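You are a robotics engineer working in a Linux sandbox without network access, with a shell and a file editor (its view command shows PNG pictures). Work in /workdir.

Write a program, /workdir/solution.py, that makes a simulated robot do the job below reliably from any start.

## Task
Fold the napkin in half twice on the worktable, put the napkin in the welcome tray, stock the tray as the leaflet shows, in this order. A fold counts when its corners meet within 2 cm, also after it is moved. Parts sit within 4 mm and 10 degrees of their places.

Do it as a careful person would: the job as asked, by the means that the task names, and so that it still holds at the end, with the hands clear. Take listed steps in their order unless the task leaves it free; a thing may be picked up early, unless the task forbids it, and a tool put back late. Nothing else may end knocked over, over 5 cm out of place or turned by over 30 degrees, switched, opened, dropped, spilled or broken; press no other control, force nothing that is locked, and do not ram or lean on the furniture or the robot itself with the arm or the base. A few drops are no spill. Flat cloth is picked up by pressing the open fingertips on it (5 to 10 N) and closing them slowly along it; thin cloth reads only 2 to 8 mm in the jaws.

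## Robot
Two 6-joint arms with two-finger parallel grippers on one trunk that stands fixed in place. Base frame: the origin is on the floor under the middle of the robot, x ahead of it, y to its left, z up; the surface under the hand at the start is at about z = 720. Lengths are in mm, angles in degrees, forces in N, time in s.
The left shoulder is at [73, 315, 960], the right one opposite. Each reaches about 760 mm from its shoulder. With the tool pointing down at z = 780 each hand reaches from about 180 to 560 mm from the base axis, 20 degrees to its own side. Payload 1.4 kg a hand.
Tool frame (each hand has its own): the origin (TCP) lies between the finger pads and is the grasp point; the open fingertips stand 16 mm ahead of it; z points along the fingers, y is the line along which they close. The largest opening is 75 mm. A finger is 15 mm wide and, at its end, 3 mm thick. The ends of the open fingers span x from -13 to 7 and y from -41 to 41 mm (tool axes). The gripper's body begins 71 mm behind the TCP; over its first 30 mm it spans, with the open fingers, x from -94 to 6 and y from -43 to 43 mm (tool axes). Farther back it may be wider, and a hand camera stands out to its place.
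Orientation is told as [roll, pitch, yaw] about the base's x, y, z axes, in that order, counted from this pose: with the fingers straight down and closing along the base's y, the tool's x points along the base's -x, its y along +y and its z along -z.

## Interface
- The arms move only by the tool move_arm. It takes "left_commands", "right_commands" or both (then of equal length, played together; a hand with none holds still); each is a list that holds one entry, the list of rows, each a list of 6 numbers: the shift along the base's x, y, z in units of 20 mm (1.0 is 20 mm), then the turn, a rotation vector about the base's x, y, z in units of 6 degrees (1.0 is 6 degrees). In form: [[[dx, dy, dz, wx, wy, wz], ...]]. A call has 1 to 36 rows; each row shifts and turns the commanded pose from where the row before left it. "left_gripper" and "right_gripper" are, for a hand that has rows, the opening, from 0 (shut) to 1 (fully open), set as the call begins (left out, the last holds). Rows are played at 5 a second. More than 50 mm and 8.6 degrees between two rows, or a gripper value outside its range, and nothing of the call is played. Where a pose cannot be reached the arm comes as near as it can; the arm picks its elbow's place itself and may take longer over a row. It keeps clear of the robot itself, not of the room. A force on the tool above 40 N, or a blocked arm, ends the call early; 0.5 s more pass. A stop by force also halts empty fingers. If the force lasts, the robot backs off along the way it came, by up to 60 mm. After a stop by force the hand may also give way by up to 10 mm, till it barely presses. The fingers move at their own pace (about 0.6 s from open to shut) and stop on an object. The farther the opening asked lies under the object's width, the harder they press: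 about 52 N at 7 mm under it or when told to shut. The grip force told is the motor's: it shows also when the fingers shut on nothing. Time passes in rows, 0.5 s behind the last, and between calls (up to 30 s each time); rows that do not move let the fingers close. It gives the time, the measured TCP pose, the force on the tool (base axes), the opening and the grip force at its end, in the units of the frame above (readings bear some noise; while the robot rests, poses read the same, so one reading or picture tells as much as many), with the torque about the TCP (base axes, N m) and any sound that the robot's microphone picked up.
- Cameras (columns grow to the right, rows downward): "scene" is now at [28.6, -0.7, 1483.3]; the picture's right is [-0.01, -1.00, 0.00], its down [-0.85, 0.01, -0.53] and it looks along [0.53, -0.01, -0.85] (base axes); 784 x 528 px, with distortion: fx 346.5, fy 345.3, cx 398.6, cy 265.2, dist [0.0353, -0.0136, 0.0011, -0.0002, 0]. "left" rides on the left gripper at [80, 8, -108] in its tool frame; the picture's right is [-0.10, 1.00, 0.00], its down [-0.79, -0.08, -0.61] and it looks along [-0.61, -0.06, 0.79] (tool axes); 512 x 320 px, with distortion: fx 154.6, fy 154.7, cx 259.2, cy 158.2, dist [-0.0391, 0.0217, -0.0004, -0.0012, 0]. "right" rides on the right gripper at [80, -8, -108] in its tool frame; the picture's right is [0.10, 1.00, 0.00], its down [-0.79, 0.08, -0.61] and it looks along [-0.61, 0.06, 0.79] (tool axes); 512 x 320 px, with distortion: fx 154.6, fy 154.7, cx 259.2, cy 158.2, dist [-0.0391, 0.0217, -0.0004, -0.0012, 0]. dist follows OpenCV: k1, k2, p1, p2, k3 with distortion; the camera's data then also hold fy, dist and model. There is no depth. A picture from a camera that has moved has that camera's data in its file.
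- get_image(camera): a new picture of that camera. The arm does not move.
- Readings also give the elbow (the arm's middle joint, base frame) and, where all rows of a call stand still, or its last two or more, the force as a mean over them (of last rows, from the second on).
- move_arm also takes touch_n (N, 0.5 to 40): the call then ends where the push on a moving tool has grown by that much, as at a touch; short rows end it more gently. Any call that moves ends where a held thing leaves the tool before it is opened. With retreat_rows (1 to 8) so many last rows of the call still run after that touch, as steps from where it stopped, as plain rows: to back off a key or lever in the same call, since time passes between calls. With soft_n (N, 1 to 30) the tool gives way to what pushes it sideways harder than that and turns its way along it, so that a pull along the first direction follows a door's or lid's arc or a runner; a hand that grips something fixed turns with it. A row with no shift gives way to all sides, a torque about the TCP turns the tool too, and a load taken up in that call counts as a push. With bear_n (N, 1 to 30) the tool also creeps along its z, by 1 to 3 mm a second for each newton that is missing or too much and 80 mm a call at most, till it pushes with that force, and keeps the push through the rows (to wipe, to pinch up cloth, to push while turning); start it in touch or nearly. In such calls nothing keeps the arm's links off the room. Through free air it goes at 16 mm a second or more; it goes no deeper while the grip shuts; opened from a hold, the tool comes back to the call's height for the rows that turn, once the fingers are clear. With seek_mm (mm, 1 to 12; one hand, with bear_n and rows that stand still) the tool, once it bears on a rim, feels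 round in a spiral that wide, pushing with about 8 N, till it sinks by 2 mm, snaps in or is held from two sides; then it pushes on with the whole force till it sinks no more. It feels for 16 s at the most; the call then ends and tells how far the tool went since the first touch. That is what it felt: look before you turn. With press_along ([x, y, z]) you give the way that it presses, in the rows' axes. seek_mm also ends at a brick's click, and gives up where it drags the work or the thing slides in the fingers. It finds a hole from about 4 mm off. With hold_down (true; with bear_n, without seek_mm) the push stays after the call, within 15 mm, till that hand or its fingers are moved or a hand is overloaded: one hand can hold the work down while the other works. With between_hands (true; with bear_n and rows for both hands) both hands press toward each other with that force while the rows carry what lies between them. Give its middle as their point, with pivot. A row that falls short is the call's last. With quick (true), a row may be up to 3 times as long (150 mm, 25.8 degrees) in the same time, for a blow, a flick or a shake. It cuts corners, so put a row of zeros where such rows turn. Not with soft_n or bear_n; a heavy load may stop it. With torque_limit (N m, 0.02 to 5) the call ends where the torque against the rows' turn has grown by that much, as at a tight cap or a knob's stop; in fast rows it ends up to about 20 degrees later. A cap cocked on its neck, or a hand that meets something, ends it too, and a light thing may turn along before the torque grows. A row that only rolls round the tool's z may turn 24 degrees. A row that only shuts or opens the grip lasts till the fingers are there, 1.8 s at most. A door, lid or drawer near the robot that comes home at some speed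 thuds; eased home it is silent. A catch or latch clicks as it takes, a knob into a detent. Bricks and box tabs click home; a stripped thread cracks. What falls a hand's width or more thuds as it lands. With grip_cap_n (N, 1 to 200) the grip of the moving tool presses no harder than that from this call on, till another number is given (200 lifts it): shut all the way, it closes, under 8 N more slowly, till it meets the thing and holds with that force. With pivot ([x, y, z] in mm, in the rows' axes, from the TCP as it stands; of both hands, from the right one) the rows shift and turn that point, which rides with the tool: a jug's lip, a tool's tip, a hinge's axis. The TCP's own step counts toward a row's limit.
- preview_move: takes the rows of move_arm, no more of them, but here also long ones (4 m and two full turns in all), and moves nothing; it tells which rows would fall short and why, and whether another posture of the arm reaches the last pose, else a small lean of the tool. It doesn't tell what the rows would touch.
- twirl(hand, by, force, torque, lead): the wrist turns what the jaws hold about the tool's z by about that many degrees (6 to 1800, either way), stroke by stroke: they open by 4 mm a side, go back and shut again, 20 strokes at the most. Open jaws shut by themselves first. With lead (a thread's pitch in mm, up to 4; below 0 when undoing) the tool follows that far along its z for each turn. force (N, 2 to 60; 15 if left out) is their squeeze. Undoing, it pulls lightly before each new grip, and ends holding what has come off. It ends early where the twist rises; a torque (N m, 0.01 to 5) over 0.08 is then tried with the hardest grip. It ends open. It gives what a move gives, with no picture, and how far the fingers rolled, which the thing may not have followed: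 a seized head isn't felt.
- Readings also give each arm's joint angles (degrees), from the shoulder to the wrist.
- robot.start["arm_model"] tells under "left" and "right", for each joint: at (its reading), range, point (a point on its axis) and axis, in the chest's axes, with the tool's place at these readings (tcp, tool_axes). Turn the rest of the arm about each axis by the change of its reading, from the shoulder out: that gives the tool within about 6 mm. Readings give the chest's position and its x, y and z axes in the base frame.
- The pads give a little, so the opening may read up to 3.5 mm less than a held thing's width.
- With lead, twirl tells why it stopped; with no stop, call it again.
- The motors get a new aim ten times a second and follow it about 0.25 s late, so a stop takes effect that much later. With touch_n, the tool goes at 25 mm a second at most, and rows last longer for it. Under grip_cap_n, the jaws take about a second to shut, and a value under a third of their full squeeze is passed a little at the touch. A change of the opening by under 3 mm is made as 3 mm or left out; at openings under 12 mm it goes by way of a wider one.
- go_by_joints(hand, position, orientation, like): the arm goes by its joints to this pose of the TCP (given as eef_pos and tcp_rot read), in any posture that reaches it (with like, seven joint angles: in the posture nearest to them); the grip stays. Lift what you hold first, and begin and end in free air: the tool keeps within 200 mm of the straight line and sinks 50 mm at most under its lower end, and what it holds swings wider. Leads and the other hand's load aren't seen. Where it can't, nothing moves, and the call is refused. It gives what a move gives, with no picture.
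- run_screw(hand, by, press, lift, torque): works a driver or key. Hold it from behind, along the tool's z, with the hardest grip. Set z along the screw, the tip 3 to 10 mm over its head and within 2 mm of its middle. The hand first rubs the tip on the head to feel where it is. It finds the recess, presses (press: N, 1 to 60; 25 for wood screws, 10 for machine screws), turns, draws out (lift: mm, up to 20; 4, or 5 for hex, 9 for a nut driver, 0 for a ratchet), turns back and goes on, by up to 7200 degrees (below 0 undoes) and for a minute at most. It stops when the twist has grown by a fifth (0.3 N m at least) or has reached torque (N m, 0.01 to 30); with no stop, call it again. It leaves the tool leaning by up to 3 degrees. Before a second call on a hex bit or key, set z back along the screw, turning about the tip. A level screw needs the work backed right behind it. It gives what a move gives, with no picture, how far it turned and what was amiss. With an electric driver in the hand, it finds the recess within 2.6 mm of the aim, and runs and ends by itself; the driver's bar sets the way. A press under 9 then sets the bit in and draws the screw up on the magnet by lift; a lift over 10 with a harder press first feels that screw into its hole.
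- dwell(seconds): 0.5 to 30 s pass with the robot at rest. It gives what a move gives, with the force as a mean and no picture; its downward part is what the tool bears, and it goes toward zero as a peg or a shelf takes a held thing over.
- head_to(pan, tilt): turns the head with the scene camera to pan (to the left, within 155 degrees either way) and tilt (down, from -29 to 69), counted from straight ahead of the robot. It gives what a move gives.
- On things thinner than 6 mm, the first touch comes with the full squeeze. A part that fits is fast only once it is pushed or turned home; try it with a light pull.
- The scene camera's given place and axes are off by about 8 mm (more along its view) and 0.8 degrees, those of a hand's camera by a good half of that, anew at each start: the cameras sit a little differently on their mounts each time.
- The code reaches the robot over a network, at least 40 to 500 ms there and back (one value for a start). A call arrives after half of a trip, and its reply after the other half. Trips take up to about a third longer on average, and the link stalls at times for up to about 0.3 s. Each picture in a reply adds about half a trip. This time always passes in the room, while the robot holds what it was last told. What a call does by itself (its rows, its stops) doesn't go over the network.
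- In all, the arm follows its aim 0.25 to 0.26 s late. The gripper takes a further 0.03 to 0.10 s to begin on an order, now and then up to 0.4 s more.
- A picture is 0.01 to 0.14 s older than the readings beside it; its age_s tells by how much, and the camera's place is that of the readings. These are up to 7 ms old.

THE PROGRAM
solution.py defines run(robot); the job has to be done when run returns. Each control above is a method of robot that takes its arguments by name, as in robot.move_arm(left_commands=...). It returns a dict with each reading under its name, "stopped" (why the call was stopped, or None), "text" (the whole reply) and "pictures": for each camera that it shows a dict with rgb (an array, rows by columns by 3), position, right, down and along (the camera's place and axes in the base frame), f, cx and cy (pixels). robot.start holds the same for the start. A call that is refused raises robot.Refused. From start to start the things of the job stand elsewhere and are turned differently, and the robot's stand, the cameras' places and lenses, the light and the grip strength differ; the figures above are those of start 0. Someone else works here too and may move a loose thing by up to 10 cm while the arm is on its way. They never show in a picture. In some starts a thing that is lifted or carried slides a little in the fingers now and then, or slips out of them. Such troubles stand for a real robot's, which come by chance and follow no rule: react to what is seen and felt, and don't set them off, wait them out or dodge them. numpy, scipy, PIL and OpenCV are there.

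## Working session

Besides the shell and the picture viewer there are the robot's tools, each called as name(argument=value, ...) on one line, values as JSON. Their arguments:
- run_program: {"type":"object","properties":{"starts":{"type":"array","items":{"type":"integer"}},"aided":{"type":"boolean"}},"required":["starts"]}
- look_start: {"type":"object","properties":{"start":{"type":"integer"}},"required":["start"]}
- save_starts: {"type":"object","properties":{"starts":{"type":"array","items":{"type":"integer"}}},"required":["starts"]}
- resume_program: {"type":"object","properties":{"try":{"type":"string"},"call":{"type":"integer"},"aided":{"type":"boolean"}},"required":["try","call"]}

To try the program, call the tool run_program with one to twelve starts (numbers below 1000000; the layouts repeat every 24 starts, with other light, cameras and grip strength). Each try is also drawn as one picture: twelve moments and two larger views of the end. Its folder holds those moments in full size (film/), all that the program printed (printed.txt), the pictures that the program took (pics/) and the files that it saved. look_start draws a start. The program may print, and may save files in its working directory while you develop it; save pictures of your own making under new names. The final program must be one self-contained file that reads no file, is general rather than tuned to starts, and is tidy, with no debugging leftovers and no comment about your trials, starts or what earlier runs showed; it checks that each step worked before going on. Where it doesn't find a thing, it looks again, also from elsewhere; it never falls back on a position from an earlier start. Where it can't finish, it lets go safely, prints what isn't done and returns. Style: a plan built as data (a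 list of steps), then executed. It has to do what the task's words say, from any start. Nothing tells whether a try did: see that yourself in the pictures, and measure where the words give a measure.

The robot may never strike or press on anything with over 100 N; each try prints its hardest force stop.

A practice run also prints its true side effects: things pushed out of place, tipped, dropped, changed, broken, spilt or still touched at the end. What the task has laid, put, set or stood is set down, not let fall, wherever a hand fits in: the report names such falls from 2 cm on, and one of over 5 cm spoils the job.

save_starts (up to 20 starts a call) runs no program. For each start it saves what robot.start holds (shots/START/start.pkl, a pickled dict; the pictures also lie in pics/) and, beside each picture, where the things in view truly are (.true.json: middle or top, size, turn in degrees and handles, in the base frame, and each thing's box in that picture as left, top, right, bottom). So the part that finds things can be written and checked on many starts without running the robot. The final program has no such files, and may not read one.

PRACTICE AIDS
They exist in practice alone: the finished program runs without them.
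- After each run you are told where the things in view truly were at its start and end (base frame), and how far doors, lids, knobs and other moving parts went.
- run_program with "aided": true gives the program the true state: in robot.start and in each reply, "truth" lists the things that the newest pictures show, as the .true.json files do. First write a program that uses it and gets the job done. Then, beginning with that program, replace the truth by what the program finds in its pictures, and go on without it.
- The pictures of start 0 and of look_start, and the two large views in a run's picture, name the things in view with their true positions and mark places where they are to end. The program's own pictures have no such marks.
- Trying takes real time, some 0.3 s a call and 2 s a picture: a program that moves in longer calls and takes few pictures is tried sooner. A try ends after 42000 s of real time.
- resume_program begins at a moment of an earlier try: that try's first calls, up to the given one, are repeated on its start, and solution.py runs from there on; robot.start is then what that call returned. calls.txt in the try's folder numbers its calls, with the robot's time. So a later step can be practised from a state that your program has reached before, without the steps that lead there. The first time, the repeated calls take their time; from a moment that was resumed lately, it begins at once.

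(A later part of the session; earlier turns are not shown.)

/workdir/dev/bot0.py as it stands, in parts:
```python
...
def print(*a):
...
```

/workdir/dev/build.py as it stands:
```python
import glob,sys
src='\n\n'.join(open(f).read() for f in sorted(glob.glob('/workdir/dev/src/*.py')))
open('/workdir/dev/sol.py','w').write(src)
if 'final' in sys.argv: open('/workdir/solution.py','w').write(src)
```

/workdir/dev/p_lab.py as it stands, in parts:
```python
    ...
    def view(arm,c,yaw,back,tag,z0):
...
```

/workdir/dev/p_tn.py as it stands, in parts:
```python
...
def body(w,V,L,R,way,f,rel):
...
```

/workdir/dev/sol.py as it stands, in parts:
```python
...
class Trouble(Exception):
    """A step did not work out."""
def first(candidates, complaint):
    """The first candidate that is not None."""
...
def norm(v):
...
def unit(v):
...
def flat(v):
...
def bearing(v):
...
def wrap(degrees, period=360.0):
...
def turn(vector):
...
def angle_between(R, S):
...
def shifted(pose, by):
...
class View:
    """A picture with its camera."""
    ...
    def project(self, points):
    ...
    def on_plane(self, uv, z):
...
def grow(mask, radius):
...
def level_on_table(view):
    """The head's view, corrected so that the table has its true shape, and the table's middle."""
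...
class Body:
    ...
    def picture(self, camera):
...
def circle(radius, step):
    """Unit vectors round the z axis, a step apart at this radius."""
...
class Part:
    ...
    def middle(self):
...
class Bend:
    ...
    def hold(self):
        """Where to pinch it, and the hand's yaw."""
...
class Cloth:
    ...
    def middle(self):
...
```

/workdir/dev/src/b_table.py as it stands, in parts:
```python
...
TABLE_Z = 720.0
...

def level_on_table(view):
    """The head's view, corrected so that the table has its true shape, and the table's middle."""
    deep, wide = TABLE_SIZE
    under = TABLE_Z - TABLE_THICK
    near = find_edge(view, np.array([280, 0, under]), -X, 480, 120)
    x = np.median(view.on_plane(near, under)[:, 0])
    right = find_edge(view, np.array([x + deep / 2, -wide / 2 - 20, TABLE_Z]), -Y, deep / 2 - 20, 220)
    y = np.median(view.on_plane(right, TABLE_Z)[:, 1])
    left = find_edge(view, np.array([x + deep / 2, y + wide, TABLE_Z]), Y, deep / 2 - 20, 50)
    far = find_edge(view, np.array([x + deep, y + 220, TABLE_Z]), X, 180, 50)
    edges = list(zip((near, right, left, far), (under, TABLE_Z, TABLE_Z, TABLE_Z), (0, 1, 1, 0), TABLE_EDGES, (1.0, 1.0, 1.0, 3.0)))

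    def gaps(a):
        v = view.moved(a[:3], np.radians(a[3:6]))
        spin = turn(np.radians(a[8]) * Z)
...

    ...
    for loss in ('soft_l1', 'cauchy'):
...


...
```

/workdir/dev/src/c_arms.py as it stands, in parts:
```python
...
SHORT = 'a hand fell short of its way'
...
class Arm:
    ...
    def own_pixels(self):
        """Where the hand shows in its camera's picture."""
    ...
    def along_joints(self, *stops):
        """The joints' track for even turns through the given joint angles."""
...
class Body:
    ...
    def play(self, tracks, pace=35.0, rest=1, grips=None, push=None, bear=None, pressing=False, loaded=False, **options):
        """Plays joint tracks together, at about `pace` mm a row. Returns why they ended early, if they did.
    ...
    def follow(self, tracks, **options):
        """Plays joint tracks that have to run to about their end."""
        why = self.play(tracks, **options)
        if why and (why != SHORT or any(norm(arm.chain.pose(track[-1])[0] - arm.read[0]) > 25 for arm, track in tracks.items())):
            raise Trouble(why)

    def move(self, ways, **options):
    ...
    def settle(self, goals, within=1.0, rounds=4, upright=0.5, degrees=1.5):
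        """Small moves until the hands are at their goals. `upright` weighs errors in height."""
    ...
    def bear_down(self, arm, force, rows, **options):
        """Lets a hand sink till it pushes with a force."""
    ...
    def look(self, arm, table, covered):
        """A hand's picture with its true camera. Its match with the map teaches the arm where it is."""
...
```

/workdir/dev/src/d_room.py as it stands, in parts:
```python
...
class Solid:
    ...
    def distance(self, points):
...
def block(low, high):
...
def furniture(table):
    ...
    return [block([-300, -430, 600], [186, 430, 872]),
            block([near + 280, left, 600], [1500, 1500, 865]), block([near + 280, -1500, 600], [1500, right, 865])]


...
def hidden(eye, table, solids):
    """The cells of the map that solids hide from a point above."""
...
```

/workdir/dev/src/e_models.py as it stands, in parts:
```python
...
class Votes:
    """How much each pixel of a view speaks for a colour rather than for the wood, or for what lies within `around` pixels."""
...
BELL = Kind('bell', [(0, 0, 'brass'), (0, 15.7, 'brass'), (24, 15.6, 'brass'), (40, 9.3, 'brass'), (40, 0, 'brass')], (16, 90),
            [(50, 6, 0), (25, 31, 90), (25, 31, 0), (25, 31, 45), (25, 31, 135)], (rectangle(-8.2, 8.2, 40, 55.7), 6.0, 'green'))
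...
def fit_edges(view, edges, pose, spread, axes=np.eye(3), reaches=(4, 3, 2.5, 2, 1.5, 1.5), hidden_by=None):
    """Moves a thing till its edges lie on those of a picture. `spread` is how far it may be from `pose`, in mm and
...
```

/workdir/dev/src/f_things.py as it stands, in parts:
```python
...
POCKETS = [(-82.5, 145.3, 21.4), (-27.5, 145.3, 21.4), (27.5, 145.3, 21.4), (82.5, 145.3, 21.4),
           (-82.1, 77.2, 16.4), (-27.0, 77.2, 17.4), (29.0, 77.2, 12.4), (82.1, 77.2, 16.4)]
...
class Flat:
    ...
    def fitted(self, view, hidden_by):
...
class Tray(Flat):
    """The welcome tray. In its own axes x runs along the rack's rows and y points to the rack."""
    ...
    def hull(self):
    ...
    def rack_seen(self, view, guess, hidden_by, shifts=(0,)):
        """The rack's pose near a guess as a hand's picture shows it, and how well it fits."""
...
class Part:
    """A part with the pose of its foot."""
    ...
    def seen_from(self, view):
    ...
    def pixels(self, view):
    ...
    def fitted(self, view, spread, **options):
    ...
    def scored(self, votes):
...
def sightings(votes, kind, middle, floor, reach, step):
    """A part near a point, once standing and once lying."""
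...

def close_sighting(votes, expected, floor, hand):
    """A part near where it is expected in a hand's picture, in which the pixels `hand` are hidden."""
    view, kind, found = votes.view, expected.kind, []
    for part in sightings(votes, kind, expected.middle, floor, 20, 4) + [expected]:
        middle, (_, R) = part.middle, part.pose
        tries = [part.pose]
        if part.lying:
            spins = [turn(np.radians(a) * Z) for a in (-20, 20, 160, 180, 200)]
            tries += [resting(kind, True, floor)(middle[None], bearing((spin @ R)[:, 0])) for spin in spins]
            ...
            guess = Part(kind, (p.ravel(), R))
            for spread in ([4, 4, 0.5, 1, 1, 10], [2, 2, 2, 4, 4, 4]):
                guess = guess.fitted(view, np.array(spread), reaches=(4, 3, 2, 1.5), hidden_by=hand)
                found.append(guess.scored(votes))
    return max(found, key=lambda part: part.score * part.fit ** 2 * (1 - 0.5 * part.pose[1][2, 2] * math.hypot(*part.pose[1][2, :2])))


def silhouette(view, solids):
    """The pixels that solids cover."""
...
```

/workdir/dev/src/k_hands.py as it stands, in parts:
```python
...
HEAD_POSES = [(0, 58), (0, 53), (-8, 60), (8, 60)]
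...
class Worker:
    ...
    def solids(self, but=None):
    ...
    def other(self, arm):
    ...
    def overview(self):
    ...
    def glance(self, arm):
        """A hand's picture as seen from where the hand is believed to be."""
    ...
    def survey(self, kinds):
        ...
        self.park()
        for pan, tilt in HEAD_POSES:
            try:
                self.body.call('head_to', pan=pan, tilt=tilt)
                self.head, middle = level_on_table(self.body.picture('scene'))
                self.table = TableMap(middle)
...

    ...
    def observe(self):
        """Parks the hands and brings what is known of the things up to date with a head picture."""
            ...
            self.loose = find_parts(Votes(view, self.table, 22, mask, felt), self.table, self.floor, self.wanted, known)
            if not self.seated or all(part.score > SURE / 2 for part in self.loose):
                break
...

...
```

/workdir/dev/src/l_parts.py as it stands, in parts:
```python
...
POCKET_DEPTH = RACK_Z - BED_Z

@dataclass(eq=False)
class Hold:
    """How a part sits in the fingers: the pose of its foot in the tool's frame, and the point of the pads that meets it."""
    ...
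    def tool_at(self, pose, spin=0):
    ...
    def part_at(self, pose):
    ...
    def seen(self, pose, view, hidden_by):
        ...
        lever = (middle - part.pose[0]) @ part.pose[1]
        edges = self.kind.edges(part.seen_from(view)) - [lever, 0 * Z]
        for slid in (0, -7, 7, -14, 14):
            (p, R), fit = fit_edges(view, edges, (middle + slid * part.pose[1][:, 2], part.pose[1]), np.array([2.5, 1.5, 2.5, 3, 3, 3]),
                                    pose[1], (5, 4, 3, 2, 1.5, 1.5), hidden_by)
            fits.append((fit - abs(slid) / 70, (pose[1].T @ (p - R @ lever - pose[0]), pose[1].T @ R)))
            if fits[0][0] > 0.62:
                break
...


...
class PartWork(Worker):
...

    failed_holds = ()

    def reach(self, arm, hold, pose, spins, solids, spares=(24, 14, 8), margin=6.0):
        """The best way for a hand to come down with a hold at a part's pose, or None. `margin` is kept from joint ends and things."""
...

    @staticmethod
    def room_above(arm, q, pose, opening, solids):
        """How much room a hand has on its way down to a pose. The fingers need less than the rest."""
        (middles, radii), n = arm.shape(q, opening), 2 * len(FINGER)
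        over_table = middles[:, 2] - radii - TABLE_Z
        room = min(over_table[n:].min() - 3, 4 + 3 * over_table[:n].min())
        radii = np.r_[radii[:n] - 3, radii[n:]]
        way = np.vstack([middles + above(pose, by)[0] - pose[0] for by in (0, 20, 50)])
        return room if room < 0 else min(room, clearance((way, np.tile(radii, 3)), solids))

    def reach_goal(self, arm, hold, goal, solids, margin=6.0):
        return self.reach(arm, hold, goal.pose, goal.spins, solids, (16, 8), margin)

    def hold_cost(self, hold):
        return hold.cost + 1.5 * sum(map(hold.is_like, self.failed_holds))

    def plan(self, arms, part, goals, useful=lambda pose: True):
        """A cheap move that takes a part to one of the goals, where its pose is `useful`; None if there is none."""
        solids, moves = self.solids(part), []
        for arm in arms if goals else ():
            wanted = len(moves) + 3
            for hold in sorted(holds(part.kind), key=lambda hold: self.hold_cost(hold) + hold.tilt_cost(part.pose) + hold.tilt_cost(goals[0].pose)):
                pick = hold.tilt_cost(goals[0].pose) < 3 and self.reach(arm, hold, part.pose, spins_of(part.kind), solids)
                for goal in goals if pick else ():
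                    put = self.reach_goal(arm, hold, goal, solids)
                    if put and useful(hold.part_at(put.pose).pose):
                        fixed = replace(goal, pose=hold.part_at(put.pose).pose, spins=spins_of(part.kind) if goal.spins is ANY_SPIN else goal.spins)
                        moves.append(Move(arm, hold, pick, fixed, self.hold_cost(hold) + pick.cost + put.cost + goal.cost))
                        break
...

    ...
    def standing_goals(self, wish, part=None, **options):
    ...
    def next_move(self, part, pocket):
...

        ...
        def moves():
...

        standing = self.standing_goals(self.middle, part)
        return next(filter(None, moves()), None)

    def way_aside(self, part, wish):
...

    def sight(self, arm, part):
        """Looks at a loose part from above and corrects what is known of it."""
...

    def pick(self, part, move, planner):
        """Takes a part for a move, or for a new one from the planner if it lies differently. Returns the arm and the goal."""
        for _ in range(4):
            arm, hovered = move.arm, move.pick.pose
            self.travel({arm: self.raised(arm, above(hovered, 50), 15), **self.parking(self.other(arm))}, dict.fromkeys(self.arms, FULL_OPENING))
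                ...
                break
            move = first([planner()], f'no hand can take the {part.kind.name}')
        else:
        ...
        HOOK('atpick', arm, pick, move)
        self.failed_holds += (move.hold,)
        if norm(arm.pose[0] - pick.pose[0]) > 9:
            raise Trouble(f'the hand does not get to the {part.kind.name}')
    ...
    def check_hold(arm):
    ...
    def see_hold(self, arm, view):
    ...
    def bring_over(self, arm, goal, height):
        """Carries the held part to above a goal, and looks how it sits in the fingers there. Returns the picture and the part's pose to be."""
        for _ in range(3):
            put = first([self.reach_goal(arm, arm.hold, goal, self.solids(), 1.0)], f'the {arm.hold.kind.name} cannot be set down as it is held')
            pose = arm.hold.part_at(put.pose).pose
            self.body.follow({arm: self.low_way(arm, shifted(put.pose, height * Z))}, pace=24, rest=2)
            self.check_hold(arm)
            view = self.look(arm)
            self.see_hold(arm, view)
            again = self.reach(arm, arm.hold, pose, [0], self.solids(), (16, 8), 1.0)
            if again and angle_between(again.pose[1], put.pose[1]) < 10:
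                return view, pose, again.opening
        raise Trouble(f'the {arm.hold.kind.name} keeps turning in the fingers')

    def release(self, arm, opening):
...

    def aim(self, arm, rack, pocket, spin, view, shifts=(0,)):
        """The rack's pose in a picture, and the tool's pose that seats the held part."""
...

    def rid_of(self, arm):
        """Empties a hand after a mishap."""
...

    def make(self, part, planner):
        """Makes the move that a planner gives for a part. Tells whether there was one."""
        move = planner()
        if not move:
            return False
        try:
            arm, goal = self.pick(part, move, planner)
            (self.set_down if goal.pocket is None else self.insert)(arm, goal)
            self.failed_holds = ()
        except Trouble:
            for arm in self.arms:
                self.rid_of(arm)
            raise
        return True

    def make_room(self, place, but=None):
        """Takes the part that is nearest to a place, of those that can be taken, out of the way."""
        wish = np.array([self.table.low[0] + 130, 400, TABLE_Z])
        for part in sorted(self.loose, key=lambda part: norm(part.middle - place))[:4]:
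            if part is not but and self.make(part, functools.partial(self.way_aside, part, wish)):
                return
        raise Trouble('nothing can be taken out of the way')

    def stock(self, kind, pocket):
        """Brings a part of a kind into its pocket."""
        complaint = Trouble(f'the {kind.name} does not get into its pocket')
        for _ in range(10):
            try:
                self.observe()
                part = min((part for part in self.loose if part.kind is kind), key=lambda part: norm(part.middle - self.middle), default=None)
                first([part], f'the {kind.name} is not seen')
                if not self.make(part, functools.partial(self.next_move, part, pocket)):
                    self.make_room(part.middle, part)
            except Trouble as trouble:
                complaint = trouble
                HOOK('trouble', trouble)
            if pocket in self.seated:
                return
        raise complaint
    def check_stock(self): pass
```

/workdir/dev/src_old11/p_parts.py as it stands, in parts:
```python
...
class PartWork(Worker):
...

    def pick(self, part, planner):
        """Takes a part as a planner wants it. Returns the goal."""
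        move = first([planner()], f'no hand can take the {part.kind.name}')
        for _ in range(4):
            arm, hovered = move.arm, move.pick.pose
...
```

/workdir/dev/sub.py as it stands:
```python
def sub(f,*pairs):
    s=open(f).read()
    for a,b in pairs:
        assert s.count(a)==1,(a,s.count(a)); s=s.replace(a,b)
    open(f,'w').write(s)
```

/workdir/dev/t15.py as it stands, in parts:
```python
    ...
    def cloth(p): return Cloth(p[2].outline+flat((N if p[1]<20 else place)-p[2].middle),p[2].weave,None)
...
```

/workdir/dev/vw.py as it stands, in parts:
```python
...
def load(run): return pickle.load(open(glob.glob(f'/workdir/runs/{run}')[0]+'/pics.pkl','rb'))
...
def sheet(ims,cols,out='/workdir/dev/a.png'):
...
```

View /workdir/dev/a.png

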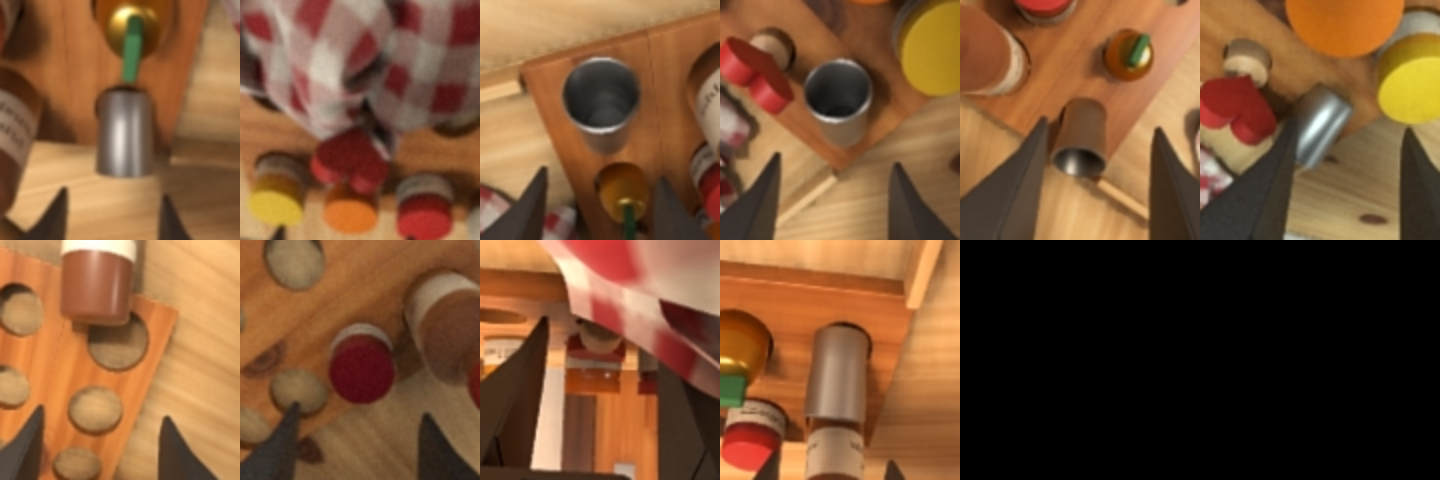

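```bash
cd /workdir/dev; cat t109.py | cut -c1-260; grep -h "PICK.*bell" /workdir/runs/083_start84[68]/log.txt | cut -c1-170; ls /workdir/runs/083_start841/pics; cat mp.py | cut -c1-250
```

```text
from pv import *
import hl,glob,collections
def series(run):
  for r in sorted(glob.glob(f'/workdir/runs/{run}*')):
    if not glob.glob(r+'/before0.pkl'): continue
    P=pickle.load(open(r+'/pics.pkl','rb')); cur=None
    for p in P:
        if p.get('what')=='sight':
            if cur: yield r,cur
            cur=[p]
        elif cur and 'rack' in p and p.get('what')=='inhand': cur.append(p)
    if cur: yield r,cur
def true_off(p,part,rack):
    t=min([t for t in p['truth'] if KN.get(t['name']) is part.kind and 'centre' in t],key=lambda t:norm(t['centre']-part.middle),default=None); y=tr(p,'welcome tray')
    if not(t and y) or t['tilt']>4: return None
    T=Tray(np.array(y['centre'],float),y['yaw']); k=min(range(8),key=lambda k:norm(flat(Tray.seat(rack,k)[0]-part.pose[0])))
    e=(part.middle-Tray.seat(rack,k)[0])-(t['centre']-Tray.seat(T.rack,k)[0]); f=unit(flat(part.middle-p['view'].p))
    return np.array([e@f,e@np.cross(Z,f),e[2]])
if __name__=='__main__':
    D=collections.defaultdict(list)
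    for r,S in series(sys.argv[1]):
        for i,p in enumerate(S[1:4]):
            e=true_off(p,p['parts'][0],p['rack'])
            if e is not None and '845' not in r: D[p['hold'].kind.name.split()[-1],i].append(e)
    for k in sorted(D): a=np.array(D[k]); print(k,len(a),'mean',a.mean(0),'sd',a.std(0),'fwd',a[:,0].round().astype(int) if k[0]=='cup' else '')
[303 678s 858r] PICK left bell ypl [72.7 -0.   0. ] w 6 pad 0.0 open 30 cost 0.2 err [-0.  -0.3 -0.8] goal None [413.4  -5.  720. ]
[319 717s 895r] PICK right bell ypl [-39.9  -0.    0. ] w 6 pad 0.0 open 30 cost 0.3 err [ 0.6 -1.6 -1.6] goal 5 [ 436.4 -241.4  726. ]
[575 1442s 1596r] PICK right bell ypl [41.8 30.  -0. ] w 31 pad 8.0 open 55 cost 3.8 err [ 0.2 -0.6 -0.3] goal 5 [ 571.6 -546.5  726. ]
000_left.json
000_left.png
000_right.json
000_right.png
000_scene.json
000_scene.png
004_scene.json
004_scene.png
006_scene.json
006_scene.png
008_scene.json
008_scene.png
010_scene.json
010_scene.png
"""mock run of the parts job on the stored head pictures"""
import sys,time; from mock import *; from pv import layout,tl,KN
from multiprocessing import Pool
np.set_printoptions(precision=0,suppress=True)
STEPS=[(FLASK,0),(CRANBERRY,1),(APRICOT,2),(HONEY,3),(HEART,6),(BELL,5),(CUP,4),(CUP,7)]
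H={}
for h in pickle.load(open('heads.pkl','rb')): H.setdefault(h['n']%24,h)
Hold.seen=lambda s,*a:s
def made(n,cls=PartWork):
    hs.log=lambda *a:None; m=Mock(n); h=H[n]
    class W(cls):
        def look(s,arm): pass
        def glance(s,arm): pass
        def sight(s,arm,part): pass
        def overview(s): return h['view']
        def aim(s,arm,rack,pocket,spin,view,shifts=0): return rack,arm.hold.tool_at(Tray.seat(rack,pocket),spin)
        def see_hold(s,*a): pass
        def make(s,part,planner):
            def pl():
                t=time.time(); mv=planner(); s.note.append(f'{part.kind.name[:5]}{"~"*int(part.lying)}:'+(f'{mv.arm.name[0]}{hs.ypl(mv.pick.pose[1])[1]:.0f}>{"P" if mv.goal.pocket is not None else "S" if mv.goal.pose[1][2,2]>.7 else "L"} c{mv.cost:.0
                if mv: m.held=mv.hold.width; m.cur=part
                return mv
            return cls.make(s,part,pl)
    w=W(m); w.note=[]; w.wanted=[k for k,_ in STEPS]; w.head=h['view']; w.table=TableMap(h['mid']); w.table.add(w.head,w.table.known); w.find_large_things(w.head); w.table.known&=~w.covered(w.head.p)
    w.observe(); w.observe=w.park; m.w=w; m.cur=None; m.solids=lambda:w.solids(m.cur) if not m.fresh() else []
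    m.fresh=lambda:False; return w,m
def one(n):
    t0=time.time(); w,m=made(n); w.cloth=None; t1=time.time(); lev=[]
    def hook(tag,*a):
        if tag=='trouble': w.note.append('!'+str(a[0]))
        if tag=='level': lev.append(int(a[0]))
        if tag=='set': pass
    sol.HOOK=hook
    try:
        for k,p in STEPS: w.stock(k,p)
    except Trouble as e: w.note.append('FAIL '+str(e))
    except Exception: w.note.append(traceback.format_exc()[-400:])
    return f'{n}: cpu {t1-t0:.0f}+{time.time()-t1:.0f} fits {w.tray.fit:.2f} {w.board.fit:.2f} {w.leaflet.fit:.2f} '+' | '.join(dict.fromkeys(w.note))+f' lev {max(lev or [0])} '+m.report()
if __name__=='__main__':
    with Pool(2) as P:
        for r in P.imap(one,[int(a) for a in sys.argv[1:]] or sorted(H)): print(r[:900],flush=True)
```

```bash
cd /workdir/dev; python t109.py 083 | grep ", 0)" | cut -c1-120; cat > t120.py <<'E'
from vw import *
import json
from PIL import Image
def viewof(f):
    j=json.load(open(f+'.json')); j=j.get('camera',j) if isinstance(j.get('camera'),dict) else j; j['rgb']=np.array(Image.open(f+'.png').convert('RGB')); return View(j)
if __name__=='__main__':
  import sol
  fe=sol.find_edge; v=viewof('/workdir/runs/083_start841/pics/004_scene'); im=v.rgb.copy()
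  def f(view,m,o,h,s):
    uv=fe(view,m,o,h,s); print(o,m.round(),len(uv),np.median(view.on_plane(uv,720),axis=0).round())
    for u in uv: cv2.circle(im,tuple(u.astype(int)),1,(0,0,255),-1)
    for k in(-s,s):
        for t in np.linspace(-h,h,30): cv2.circle(im,tuple(view.project(m+k*o+t*np.cross(o,Z)).astype(int)),1,(0,255,0),-1)
    return uv
  sol.find_edge=f
  try: print(sol.level_on_table(v)[1])
  except Trouble as e: print(e)
  sheet([cv2.resize(im,None,fx=1.5,fy=1.5)],1)
E
python t120.py
```

```text
('bell', 0) 10 mean [ 0.4 -0.1  1. ] sd [1.2 0.7 2. ] fwd 
('cup', 0) 21 mean [0.8 0.2 0. ] sd [1.  0.8 1.2] fwd [ 2  2  2  0  0  0  0  3  0  0  1  0  2 -1 -1  1  0  0  3  0  1]
('flask', 0) 9 mean [-0.9  0.5  1.3] sd [1.4 0.6 1.4] fwd 
('heart', 0) 8 mean [ 0.6 -0.  -0.9] sd [0.9 1.  1.6] fwd 
('jar', 0) 34 mean [ 1.1 -0.1 -0.8] sd [1.2 0.8 0.9] fwd 
[-1. -0. -0.] [280.   0. 695.] 90 [258.   0. 720.]
[-0. -1. -0.] [ 666. -635.  720.] 87 [ 678. -763.  720.]
[0. 1. 0.] [666. 467. 720.] 7 [644. 425. 720.]
[1. 0. 0.] [1066. -543.  720.] 65 [1113. -493.  720.]
the table's edges do not fit together
```

View /workdir/dev/a.png

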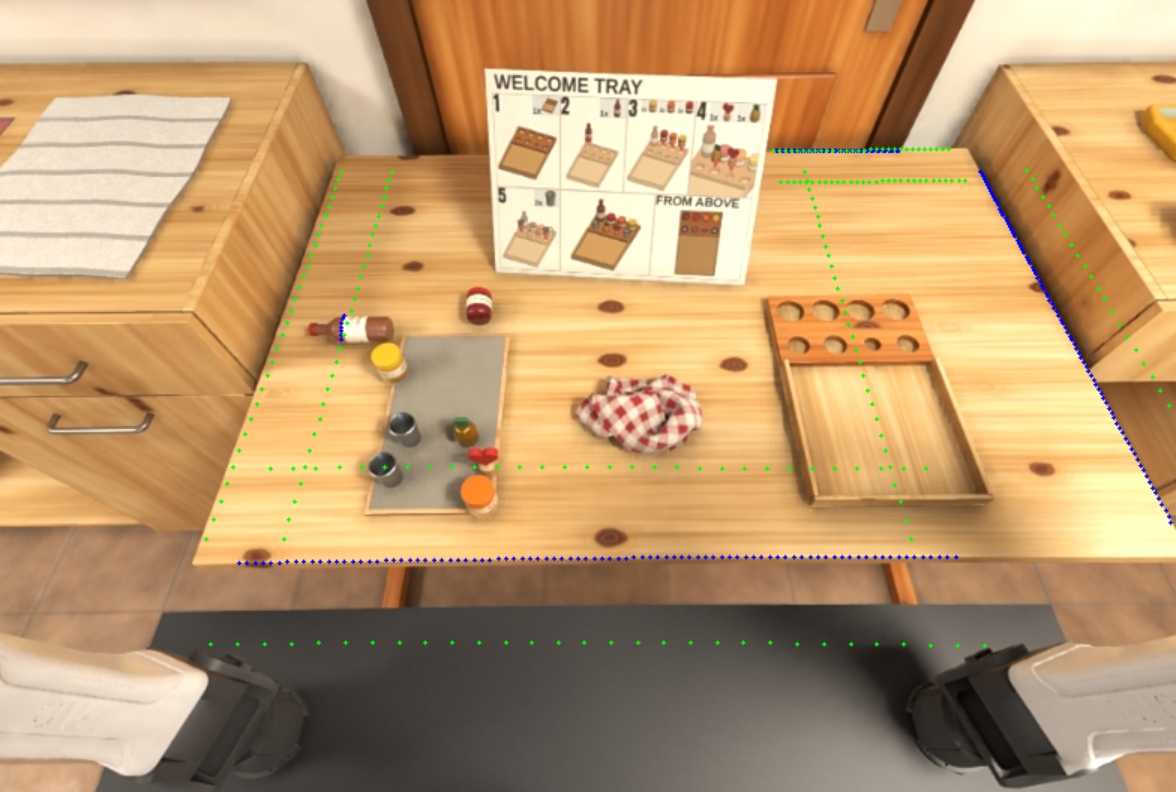

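```bash
cd /workdir/dev; python - <<'E'
from sub import sub
sub('src/b_table.py',
('''def level_on_table(view):
    """The head's view, corrected so that the table has its true shape, and the table's middle."""''','''def level_on_table(view, slack):
    """The head's view, corrected so that the table has its true shape, and the table's middle.

    The left and the far edge are looked for within `slack` of where the other two suggest them.
    """'''),
("y + wide, TABLE_Z]), Y, deep / 2 - 20, 50)","y + wide + 15, TABLE_Z]), Y, deep / 2 - 20, slack)"),
("np.array([x + deep, y + 220, TABLE_Z]), X, 180, 50)","np.array([x + deep + 10, y + 220, TABLE_Z]), X, 180, slack)"))
sub('src/k_hands.py',
("        for pan, tilt in HEAD_POSES:","        for (pan, tilt), slack in itertools.product(HEAD_POSES, (80, 50, 120)):"),
("level_on_table(self.body.picture('scene'))","level_on_table(self.body.picture('scene'), slack)"))
E
python build.py; cat > t121.py <<'E'
from t120 import *
from multiprocessing import Pool
np.set_printoptions(precision=0,suppress=True)
def one(r):
    F=sorted(glob.glob(r+'/pics/*_scene.json'))
    if len(F)<2: return ''
    v=viewof(F[1][:-5]); out=[]
    for s in (50,80,120):
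        try: w,m=level_on_table(v,s); out.append(np.r_[w.p-v.p,m])
        except Trouble as e: out.append(None)
    ok=all(o is not None for o in out) and np.ptp(out,axis=0).max()<2
    return '' if ok else f'{r[-12:]} {out}\n'
R=sum([glob.glob(f'/workdir/runs/{k}_*') for k in('083','074','067','060','058','057')],[])
with Pool(2) as P: print(len(R),''.join(P.map(one,R)))
E
time python t121.py
```

```text
72 083_start841 [array([   0.,    0.,  -25.,  660., -100.]), array([   0.,   -0.,  -26.,  658., -109.]), array([   0.,   -0.,  -26.,  658., -109.])]
083_start853 [array([ -0.,   0.,   3., 657., -60.]), array([ -0.,   0.,   3., 657., -60.]), None]
067_start634 [array([  0.,  -0.,  14., 719., -55.]), array([  0.,  -0.,  14., 719., -59.]), array([  0.,  -0.,  14., 719., -59.])]

real	0m8.076s
user	0m13.642s
sys	0m0.617s
```

```bash
cd /workdir/dev; sed -n 150,163p src/e_models.py; python - <<'E'
from sub import sub
f='src/l_parts.py'
s=open(f).read()
a=s.index("    def aim(self, arm"); b=s.index("    def rid_of(self")
s=s[:a]+'''    def rack_in(self, arm, view, rack, part, shifts=(0,)):
        """The rack's pose near a guess in a hand's picture, in which a part hides some of it."""
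        behind = [arm.own_pixels(), part.pixels(view)] + [Part(kind, Tray.seat(rack, k)).pixels(view) for k, kind in self.seated.items()]
        rack, fit = self.tray.rack_seen(view, rack, grow(np.any(behind, axis=0), 1), shifts)
        HOOK('rack', rack, fit, view, behind)
        if fit < 0.4 - 0.08 * len(self.failed_holds):
            raise Trouble('the tray is not where it was seen')
        return rack

    def aim(self, arm, goal, rack):
        """Brings the held part high over its pocket. Returns the rack's pose, the tool's pose that seats the part, and the opening to let go with."""
        spin = bearing(goal.pose[1][:, 0]) - self.tray.yaw
        for _ in range(3):
            seat = Tray.seat(rack, goal.pocket)
            view, pose, opening = self.bring_over(arm, replace(goal, pose=(seat[0], seat[1] @ turn(np.radians(spin) * Z))), POCKET_DEPTH + 20)
            part, turned = arm.hold.part_at(arm.pose), bearing((seat[1].T @ pose[1])[:, 0])
            rack = self.rack_in(arm, view, rack, part, (0, -10, 10))
            at = arm.hold.tool_at(Tray.seat(rack, goal.pocket), turned)
            HOOK('off', part.middle - Tray.seat(rack, goal.pocket)[0], arm)
            if norm(flat(at[0] - arm.pose[0])) < 9:
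                break
        return rack, at, opening

    def lower(self, arm, at):
        """Lets the held part down into a pocket. Tells whether the hand got deep enough."""
        over = shifted(at, (POCKET_DEPTH + 4) * Z)
        for _ in range(2):
            self.body.move({arm: [over]}, pace=6)
            self.body.settle({arm: over}, within=0.6, rounds=4, upright=0.3, degrees=2.0)
            HOOK('over', arm, at)
            self.body.move({arm: [shifted(at, (POCKET_DEPTH - 4) * Z)]}, pace=4, loaded=True)
            miss = norm(flat(arm.pose[0] - at[0]))
            HOOK('rim', arm, at)
            self.body.bear_down(arm, 2.0, 4)
            HOOK('down', arm, at)
            self.check_hold(arm)
            if arm.pose[0][2] < at[0][2] + 6:
                return True
            if miss < 1.0:
                break
        return False

    def in_pocket(self, arm, kind, rack, pocket):
        """The part at a pocket as a hand's picture shows it, and whether it sits there as it should."""
        view, hand = self.glance(arm), arm.own_pixels()
        part = Part(kind, Tray.seat(rack, pocket))
        seat = Tray.seat(self.rack_in(arm, view, rack, part), pocket)
        seen = self.sighting(view, hand, Part(kind, seat), self.tipped(kind, seat))
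        HOOK('inpocket', seen, seat, view, pocket)
        return seen, sits_in(seen, seat)

    def insert(self, arm, goal):
        """Sets the held part into its pocket, guided by pictures that show both."""
        kind, pocket, rack = arm.hold.kind, goal.pocket, self.tray.rack
        for nudge in (0, 0, 2, -2, 0, 3.5, -3.5):
            rack, at, opening = self.aim(arm, goal, rack)
            at = shifted(at, (kind.seems_farther + nudge) * unit(flat(-at[1] @ arm.camera.p)))
            if self.lower(arm, at) and self.stays_upright(arm):
                break
            self.body.move({arm: [shifted(at, (POCKET_DEPTH + 12) * Z)]}, pace=6)
        else:
            raise Trouble(f'the {kind.name} does not go into its pocket')
        self.release(arm, opening)
        seen, sits = self.in_pocket(arm, kind, rack, pocket)
        if not sits:
            self.loose.append(seen)
            raise Trouble(f'the {kind.name} does not sit in its pocket')
        self.count_seated(kind, pocket)

    def stays_upright(self, arm):
        """Whether the held part has kept its place in the fingers, as it does unless it is pushed on the pocket's rim."""
        before = arm.hold
        self.see_hold(arm, self.glance(arm))
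        HOOK('kept', before, arm.hold)
        return angle_between(before.foot[1], arm.hold.foot[1]) < 9 and norm(before.foot[0] - arm.hold.foot[0]) < 6.5

    def count_seated(self, kind, pocket):
        HOOK('seated', kind, pocket)
        self.wanted.remove(kind)
        self.seated[pocket] = kind

'''+s[b:]
a=s.index("    def sight(self, arm"); b=s.index("    def pick(self")
s=s[:a]+'''    @staticmethod
    def tipped(kind, seat):
        """Poses of a part that leans on the rim of a pocket."""
        return [(seat[0] + kind.profile[1][1] * math.sin(math.radians(tilt)) * Z - 0.2 * tilt * way, turn(math.radians(tilt) * np.cross(Z, way)) @ seat[1])
                for tilt in (15, 35, 55) for way in map(heading, range(0, 360, 30))]

    def sighting(self, view, hand, part, guesses=(), itself=None):
        """A part near where it is expected in a hand's picture."""
        others = np.any([hand & False] + [other.pixels(view) for other in self.parts if other is not itself
                                          and norm(other.middle - part.middle) < 120], axis=0)
        votes = Votes(view, self.table, 45, hand | others & ~part.pixels(view), grow(silhouette(view, self.board.solids()), 2))
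        return close_sighting(votes, part, guesses, self.floor, hand)

    def sight(self, arm, part):
        """Looks at a loose part from above and corrects what is known of it."""
        view, seats = self.look(arm), [Tray.seat(self.tray.rack, pocket) for pocket in range(len(POCKETS)) if pocket not in self.seated]
        guesses = [pose for seat in seats if norm(flat(seat[0] - part.middle)) < 30 for pose in [seat] + self.tipped(part.kind, seat)]
        seen = self.sighting(view, arm.own_pixels(), part, guesses, part)
        HOOK('sight', part, seen, view)
        if seen.score * seen.fit < 200 and (seen.fit < 0.45 or seen.score < 60):
            raise Trouble(f'the {part.kind.name} is not where it was seen')
        part.pose = seen.pose
        if seen.pose[1][2, 2] > 0.993:
            part.pose = seen.middle - seen.kind.height / 2 * Z, turn(np.radians(bearing(seen.pose[1][:, 0])) * Z)

'''+s[b:]
a=s.index("    def make(self, part")
s=s[:a]+'''    def make(self, part, planner):
        """Makes the move that a planner gives for a part. Tells whether there was one."""
        self.move = planner()
        if not self.move:
            return False
        try:
            arm, goal = self.pick(part, planner)
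            (self.set_down if goal.pocket is None else self.insert)(arm, goal)
            self.failed_holds = ()
        except Trouble:
            self.failed_holds += (self.move.hold,)
            for arm in self.arms:
                self.rid_of(arm)
            raise
        return True

    def make_room(self, place, but=None):
        """Takes the part that is nearest to a place, of those that can be taken, out of the way."""
        wishes = [np.array([self.table.low[0] + x, y, TABLE_Z]) for x, y in ((130, 440), (110, 0), (110, 250))]
        wish = next(wish for wish in wishes if norm(wish - place) > 220)
        for part in sorted(self.loose, key=lambda part: norm(part.middle - place) + 3 * max(130 - norm(part.middle - wish), 0))[:4]:
            if part is not but and self.make(part, functools.partial(self.way_aside, part, wish)):
                return
        raise Trouble('nothing can be taken out of the way')

    def stock(self, kind, pocket):
        """Brings a part of a kind into its pocket."""
        complaint = Trouble(f'the {kind.name} does not get into its pocket')
        for _ in range(14):
            try:
                self.observe()
                part = min((part for part in self.loose if part.kind is kind), default=None,
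                           key=lambda part: norm(part.middle - self.middle) - 1e3 * (self.tray.hull.distance(part.pose[0]) < 0))
                first([part], f'the {kind.name} is not seen')
                if not self.make(part, functools.partial(self.next_move, part, pocket)):
                    self.make_room(part.middle, part)
            except Trouble as trouble:
                complaint = trouble
                HOOK('trouble', trouble)
            if pocket in self.seated:
                return
        raise complaint

    def check_stock(self):
        """Takes a last look at the tray, with the hands away from it."""
        self.observe()
        view = self.overview()
        for pocket, kind in self.seated.items():
            part = Part(kind, Tray.seat(self.tray.rack, pocket))
            HOOK('final', part.fitted(view, np.array([2, 2, 0.1, 0.1, 0.1, 3]), reaches=(1.5, 1.5)).scored(Votes(view, self.table, 22)), pocket)
'''
open(f,'w').write(s)
sub(f,
("    failed_holds = ()\n","    failed_holds = ()\n    move = None\n"),
('''    def pick(self, part, move, planner):
        """Takes a part for a move, or for a new one from the planner if it lies differently. Returns the arm and the goal."""
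        for _ in range(4):
            arm, hovered = move.arm, move.pick.pose''','''    def pick(self, part, planner):
        """Takes a part for the present move, or for a new one from the planner if it lies differently. Returns the arm and the goal."""
        for _ in range(4):
            move, arm, hovered = self.move, self.move.arm, self.move.pick.pose'''),
("            move = first([planner()], f'no hand","            self.move = first([planner()], f'no hand"),
("        self.failed_holds += (move.hold,)\n",""),
('''        for slid in (0, -7, 7, -14, 14):
            (p, R), fit = fit_edges(view, edges, (middle + slid * part.pose[1][:, 2], part.pose[1]), np.array([2.5, 1.5, 2.5, 3, 3, 3]),
                                    pose[1], (5, 4, 3, 2, 1.5, 1.5), hidden_by)
            fits.append((fit - abs(slid) / 70, (pose[1].T @ (p - R @ lever - pose[0]), pose[1].T @ R)))
''','''        spread = np.array([2.5, 1.5, 2.5, 1.5, 3, 1.5] if self.width < 12 else [2.5, 1.5, 2.5, 3, 3, 3])
        for slid, swung in [(slid, 0) for slid in (0, -7, 7, -14, 14)] + [(0, swung) for swung in (-14, 14, -28, 28, -42, 42)]:
            R = turn(math.radians(swung) * pose[1][:, 1]) @ part.pose[1]
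            edges = self.kind.edges((view.p - middle) @ R + lever) - [lever, 0 * Z]
            (p, R), fit = fit_edges(view, edges, (middle + slid * R[:, 2], R), spread, pose[1], (5, 4, 3, 2, 1.5, 1.5), hidden_by)
            fits.append((fit - abs(slid) / 70 - 0.12 * (swung != 0), (pose[1].T @ (p - R @ lever - pose[0]), pose[1].T @ R)))
'''),
("        edges = self.kind.edges(part.seen_from(view)) - [lever, 0 * Z]\n",""),
("@dataclass\nclass Reach:",'''def sits_in(part, seat):
    """Whether a sighting shows a part upright in its pocket and, if it is not round, along the rack."""
    off, R = part.pose[0] - seat[0], seat[1].T @ part.pose[1]
    return part.fit > 0.42 and norm(flat(off)) < 6 and off[2] < 6 and R[2, 2] > 0.985 and not (part.kind.slab and abs(wrap(bearing(R[:, 0]), 180)) > 7.5)


@dataclass
class Reach:'''),
("self.hold_cost(hold) + pick.cost + put.cost + goal.cost))","self.hold_cost(hold) + pick.cost + put.cost + goal.cost + loose_turn))"),
("                        fixed = replace(goal,","                        loose_turn = 2.0 * (goal.pocket is not None and part.kind is BELL and hold.width > 12)\n                        fixed = replace(goal,"),
('''        standing = self.standing_goals(self.middle, part)
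        return next(filter(None, moves()), None)
''','''        standing, found = self.standing_goals(self.middle, part), []
        for move in filter(None, moves()):
            found.append((self.hold_cost(move.hold) + move.pick.cost + 3 * len(found), move))
            if min(cost for cost, _ in found) < 3 * len(found) + 2:
                break
        return min(found, key=lambda choice: choice[0], default=(0, None))[1]
'''),
)
sub('src/f_things.py',
('''def close_sighting(votes, expected, floor, hand):
    """A part near where it is expected in a hand's picture, in which the pixels `hand` are hidden."""
    view, kind, found = votes.view, expected.kind, []
    for part in sightings(votes, kind, expected.middle, floor, 20, 4) + [expected]:
        middle, (_, R) = part.middle, part.pose
        tries = [part.pose]
''','''def close_sighting(votes, expected, guesses, floor, hand):
    """A part near where it is expected, or like one of some guesses, in a hand's picture in which the pixels `hand` are hidden."""
    view, kind, found = votes.view, expected.kind, []
    guessed = sorted((Part(kind, pose).scored(votes) for pose in guesses), key=lambda part: -part.score)[:3]
    for part in sightings(votes, kind, expected.middle, floor, 20, 4) + [expected] + guessed:
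        middle, (foot, R) = part.middle, part.pose
        tries = [part.pose]
        if abs(R[2, 2]) > 0.98 and not kind.slab and kind.height < 60:
            tries.append((2 * middle - foot, R * [1, -1, -1]))
'''),
("        if part.lying:\n            spins","        if abs(R[2, 2]) < 0.35:\n            spins"),
("([4, 4, 0.5, 1, 1, 10], [2, 2, 2, 4, 4, 4])","([4, 4, 1.0, 1, 1, 10], [2, 2, 2, 4, 4, 4])"),
("(1 - 0.5 * part.pose[1][2, 2] * math.hypot(*part.pose[1][2, :2])))","(1 - 0.5 * abs(part.pose[1][2, 2]) * math.hypot(*part.pose[1][2, :2]))\n               * (1 - 0.2 * (part.pose[1][2, 2] < -0.7)))"))
sub('src/k_hands.py',("            if not self.seated or all(","            if self.cloth and self.tray.hull.distance(self.cloth.middle) > 0 or all("))
sub('src/d_room.py',("block([near + 280, left, 600], [1500, 1500, 865]), block([near + 280, -1500, 600], [1500, right, 865])","block([near + 255, left - 10, 600], [1500, 1500, 885]), block([near + 255, -1500, 600], [1500, right + 10, 885])"))
sub('src/c_arms.py',
('''        why = self.play(tracks, **options)
        if why and (why != SHORT or any(norm(arm.chain.pose(track[-1])[0] - arm.read[0]) > 25 for arm, track in tracks.items())):
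            raise Trouble(why)
''','''        for _ in range(3):
            why = self.play(tracks, **options)
            if why != SHORT:
                break
            if all(norm(arm.chain.pose(track[-1])[0] - arm.read[0]) < 25 for arm, track in tracks.items()):
                return
            passed = {arm: min(np.abs(track - arm.q).max(1).argmin() + 1, len(track) - 1) for arm, track in tracks.items()}
            tracks = {arm: arm.along_joints(*track[passed[arm]:]) for arm, track in tracks.items()}
        if why:
            raise Trouble(why)
'''))
E
```

```text
@dataclass(eq=False)
class Kind:
    """A part's shape above the middle of its foot: a turned profile of (height, radius, colour up to there),
    and perhaps a slab (outline in x and z, thickness, colour). Lying, its foot is at `rest` = (height, tilt).

    It can be taken by its `grips`, the best first: (height, width, the hand's yaw, or None for end to end).
    """
    name: str
    profile: list
    rest: tuple
    grips: list
    slab: tuple = None
    squeeze: float = 25.0
```

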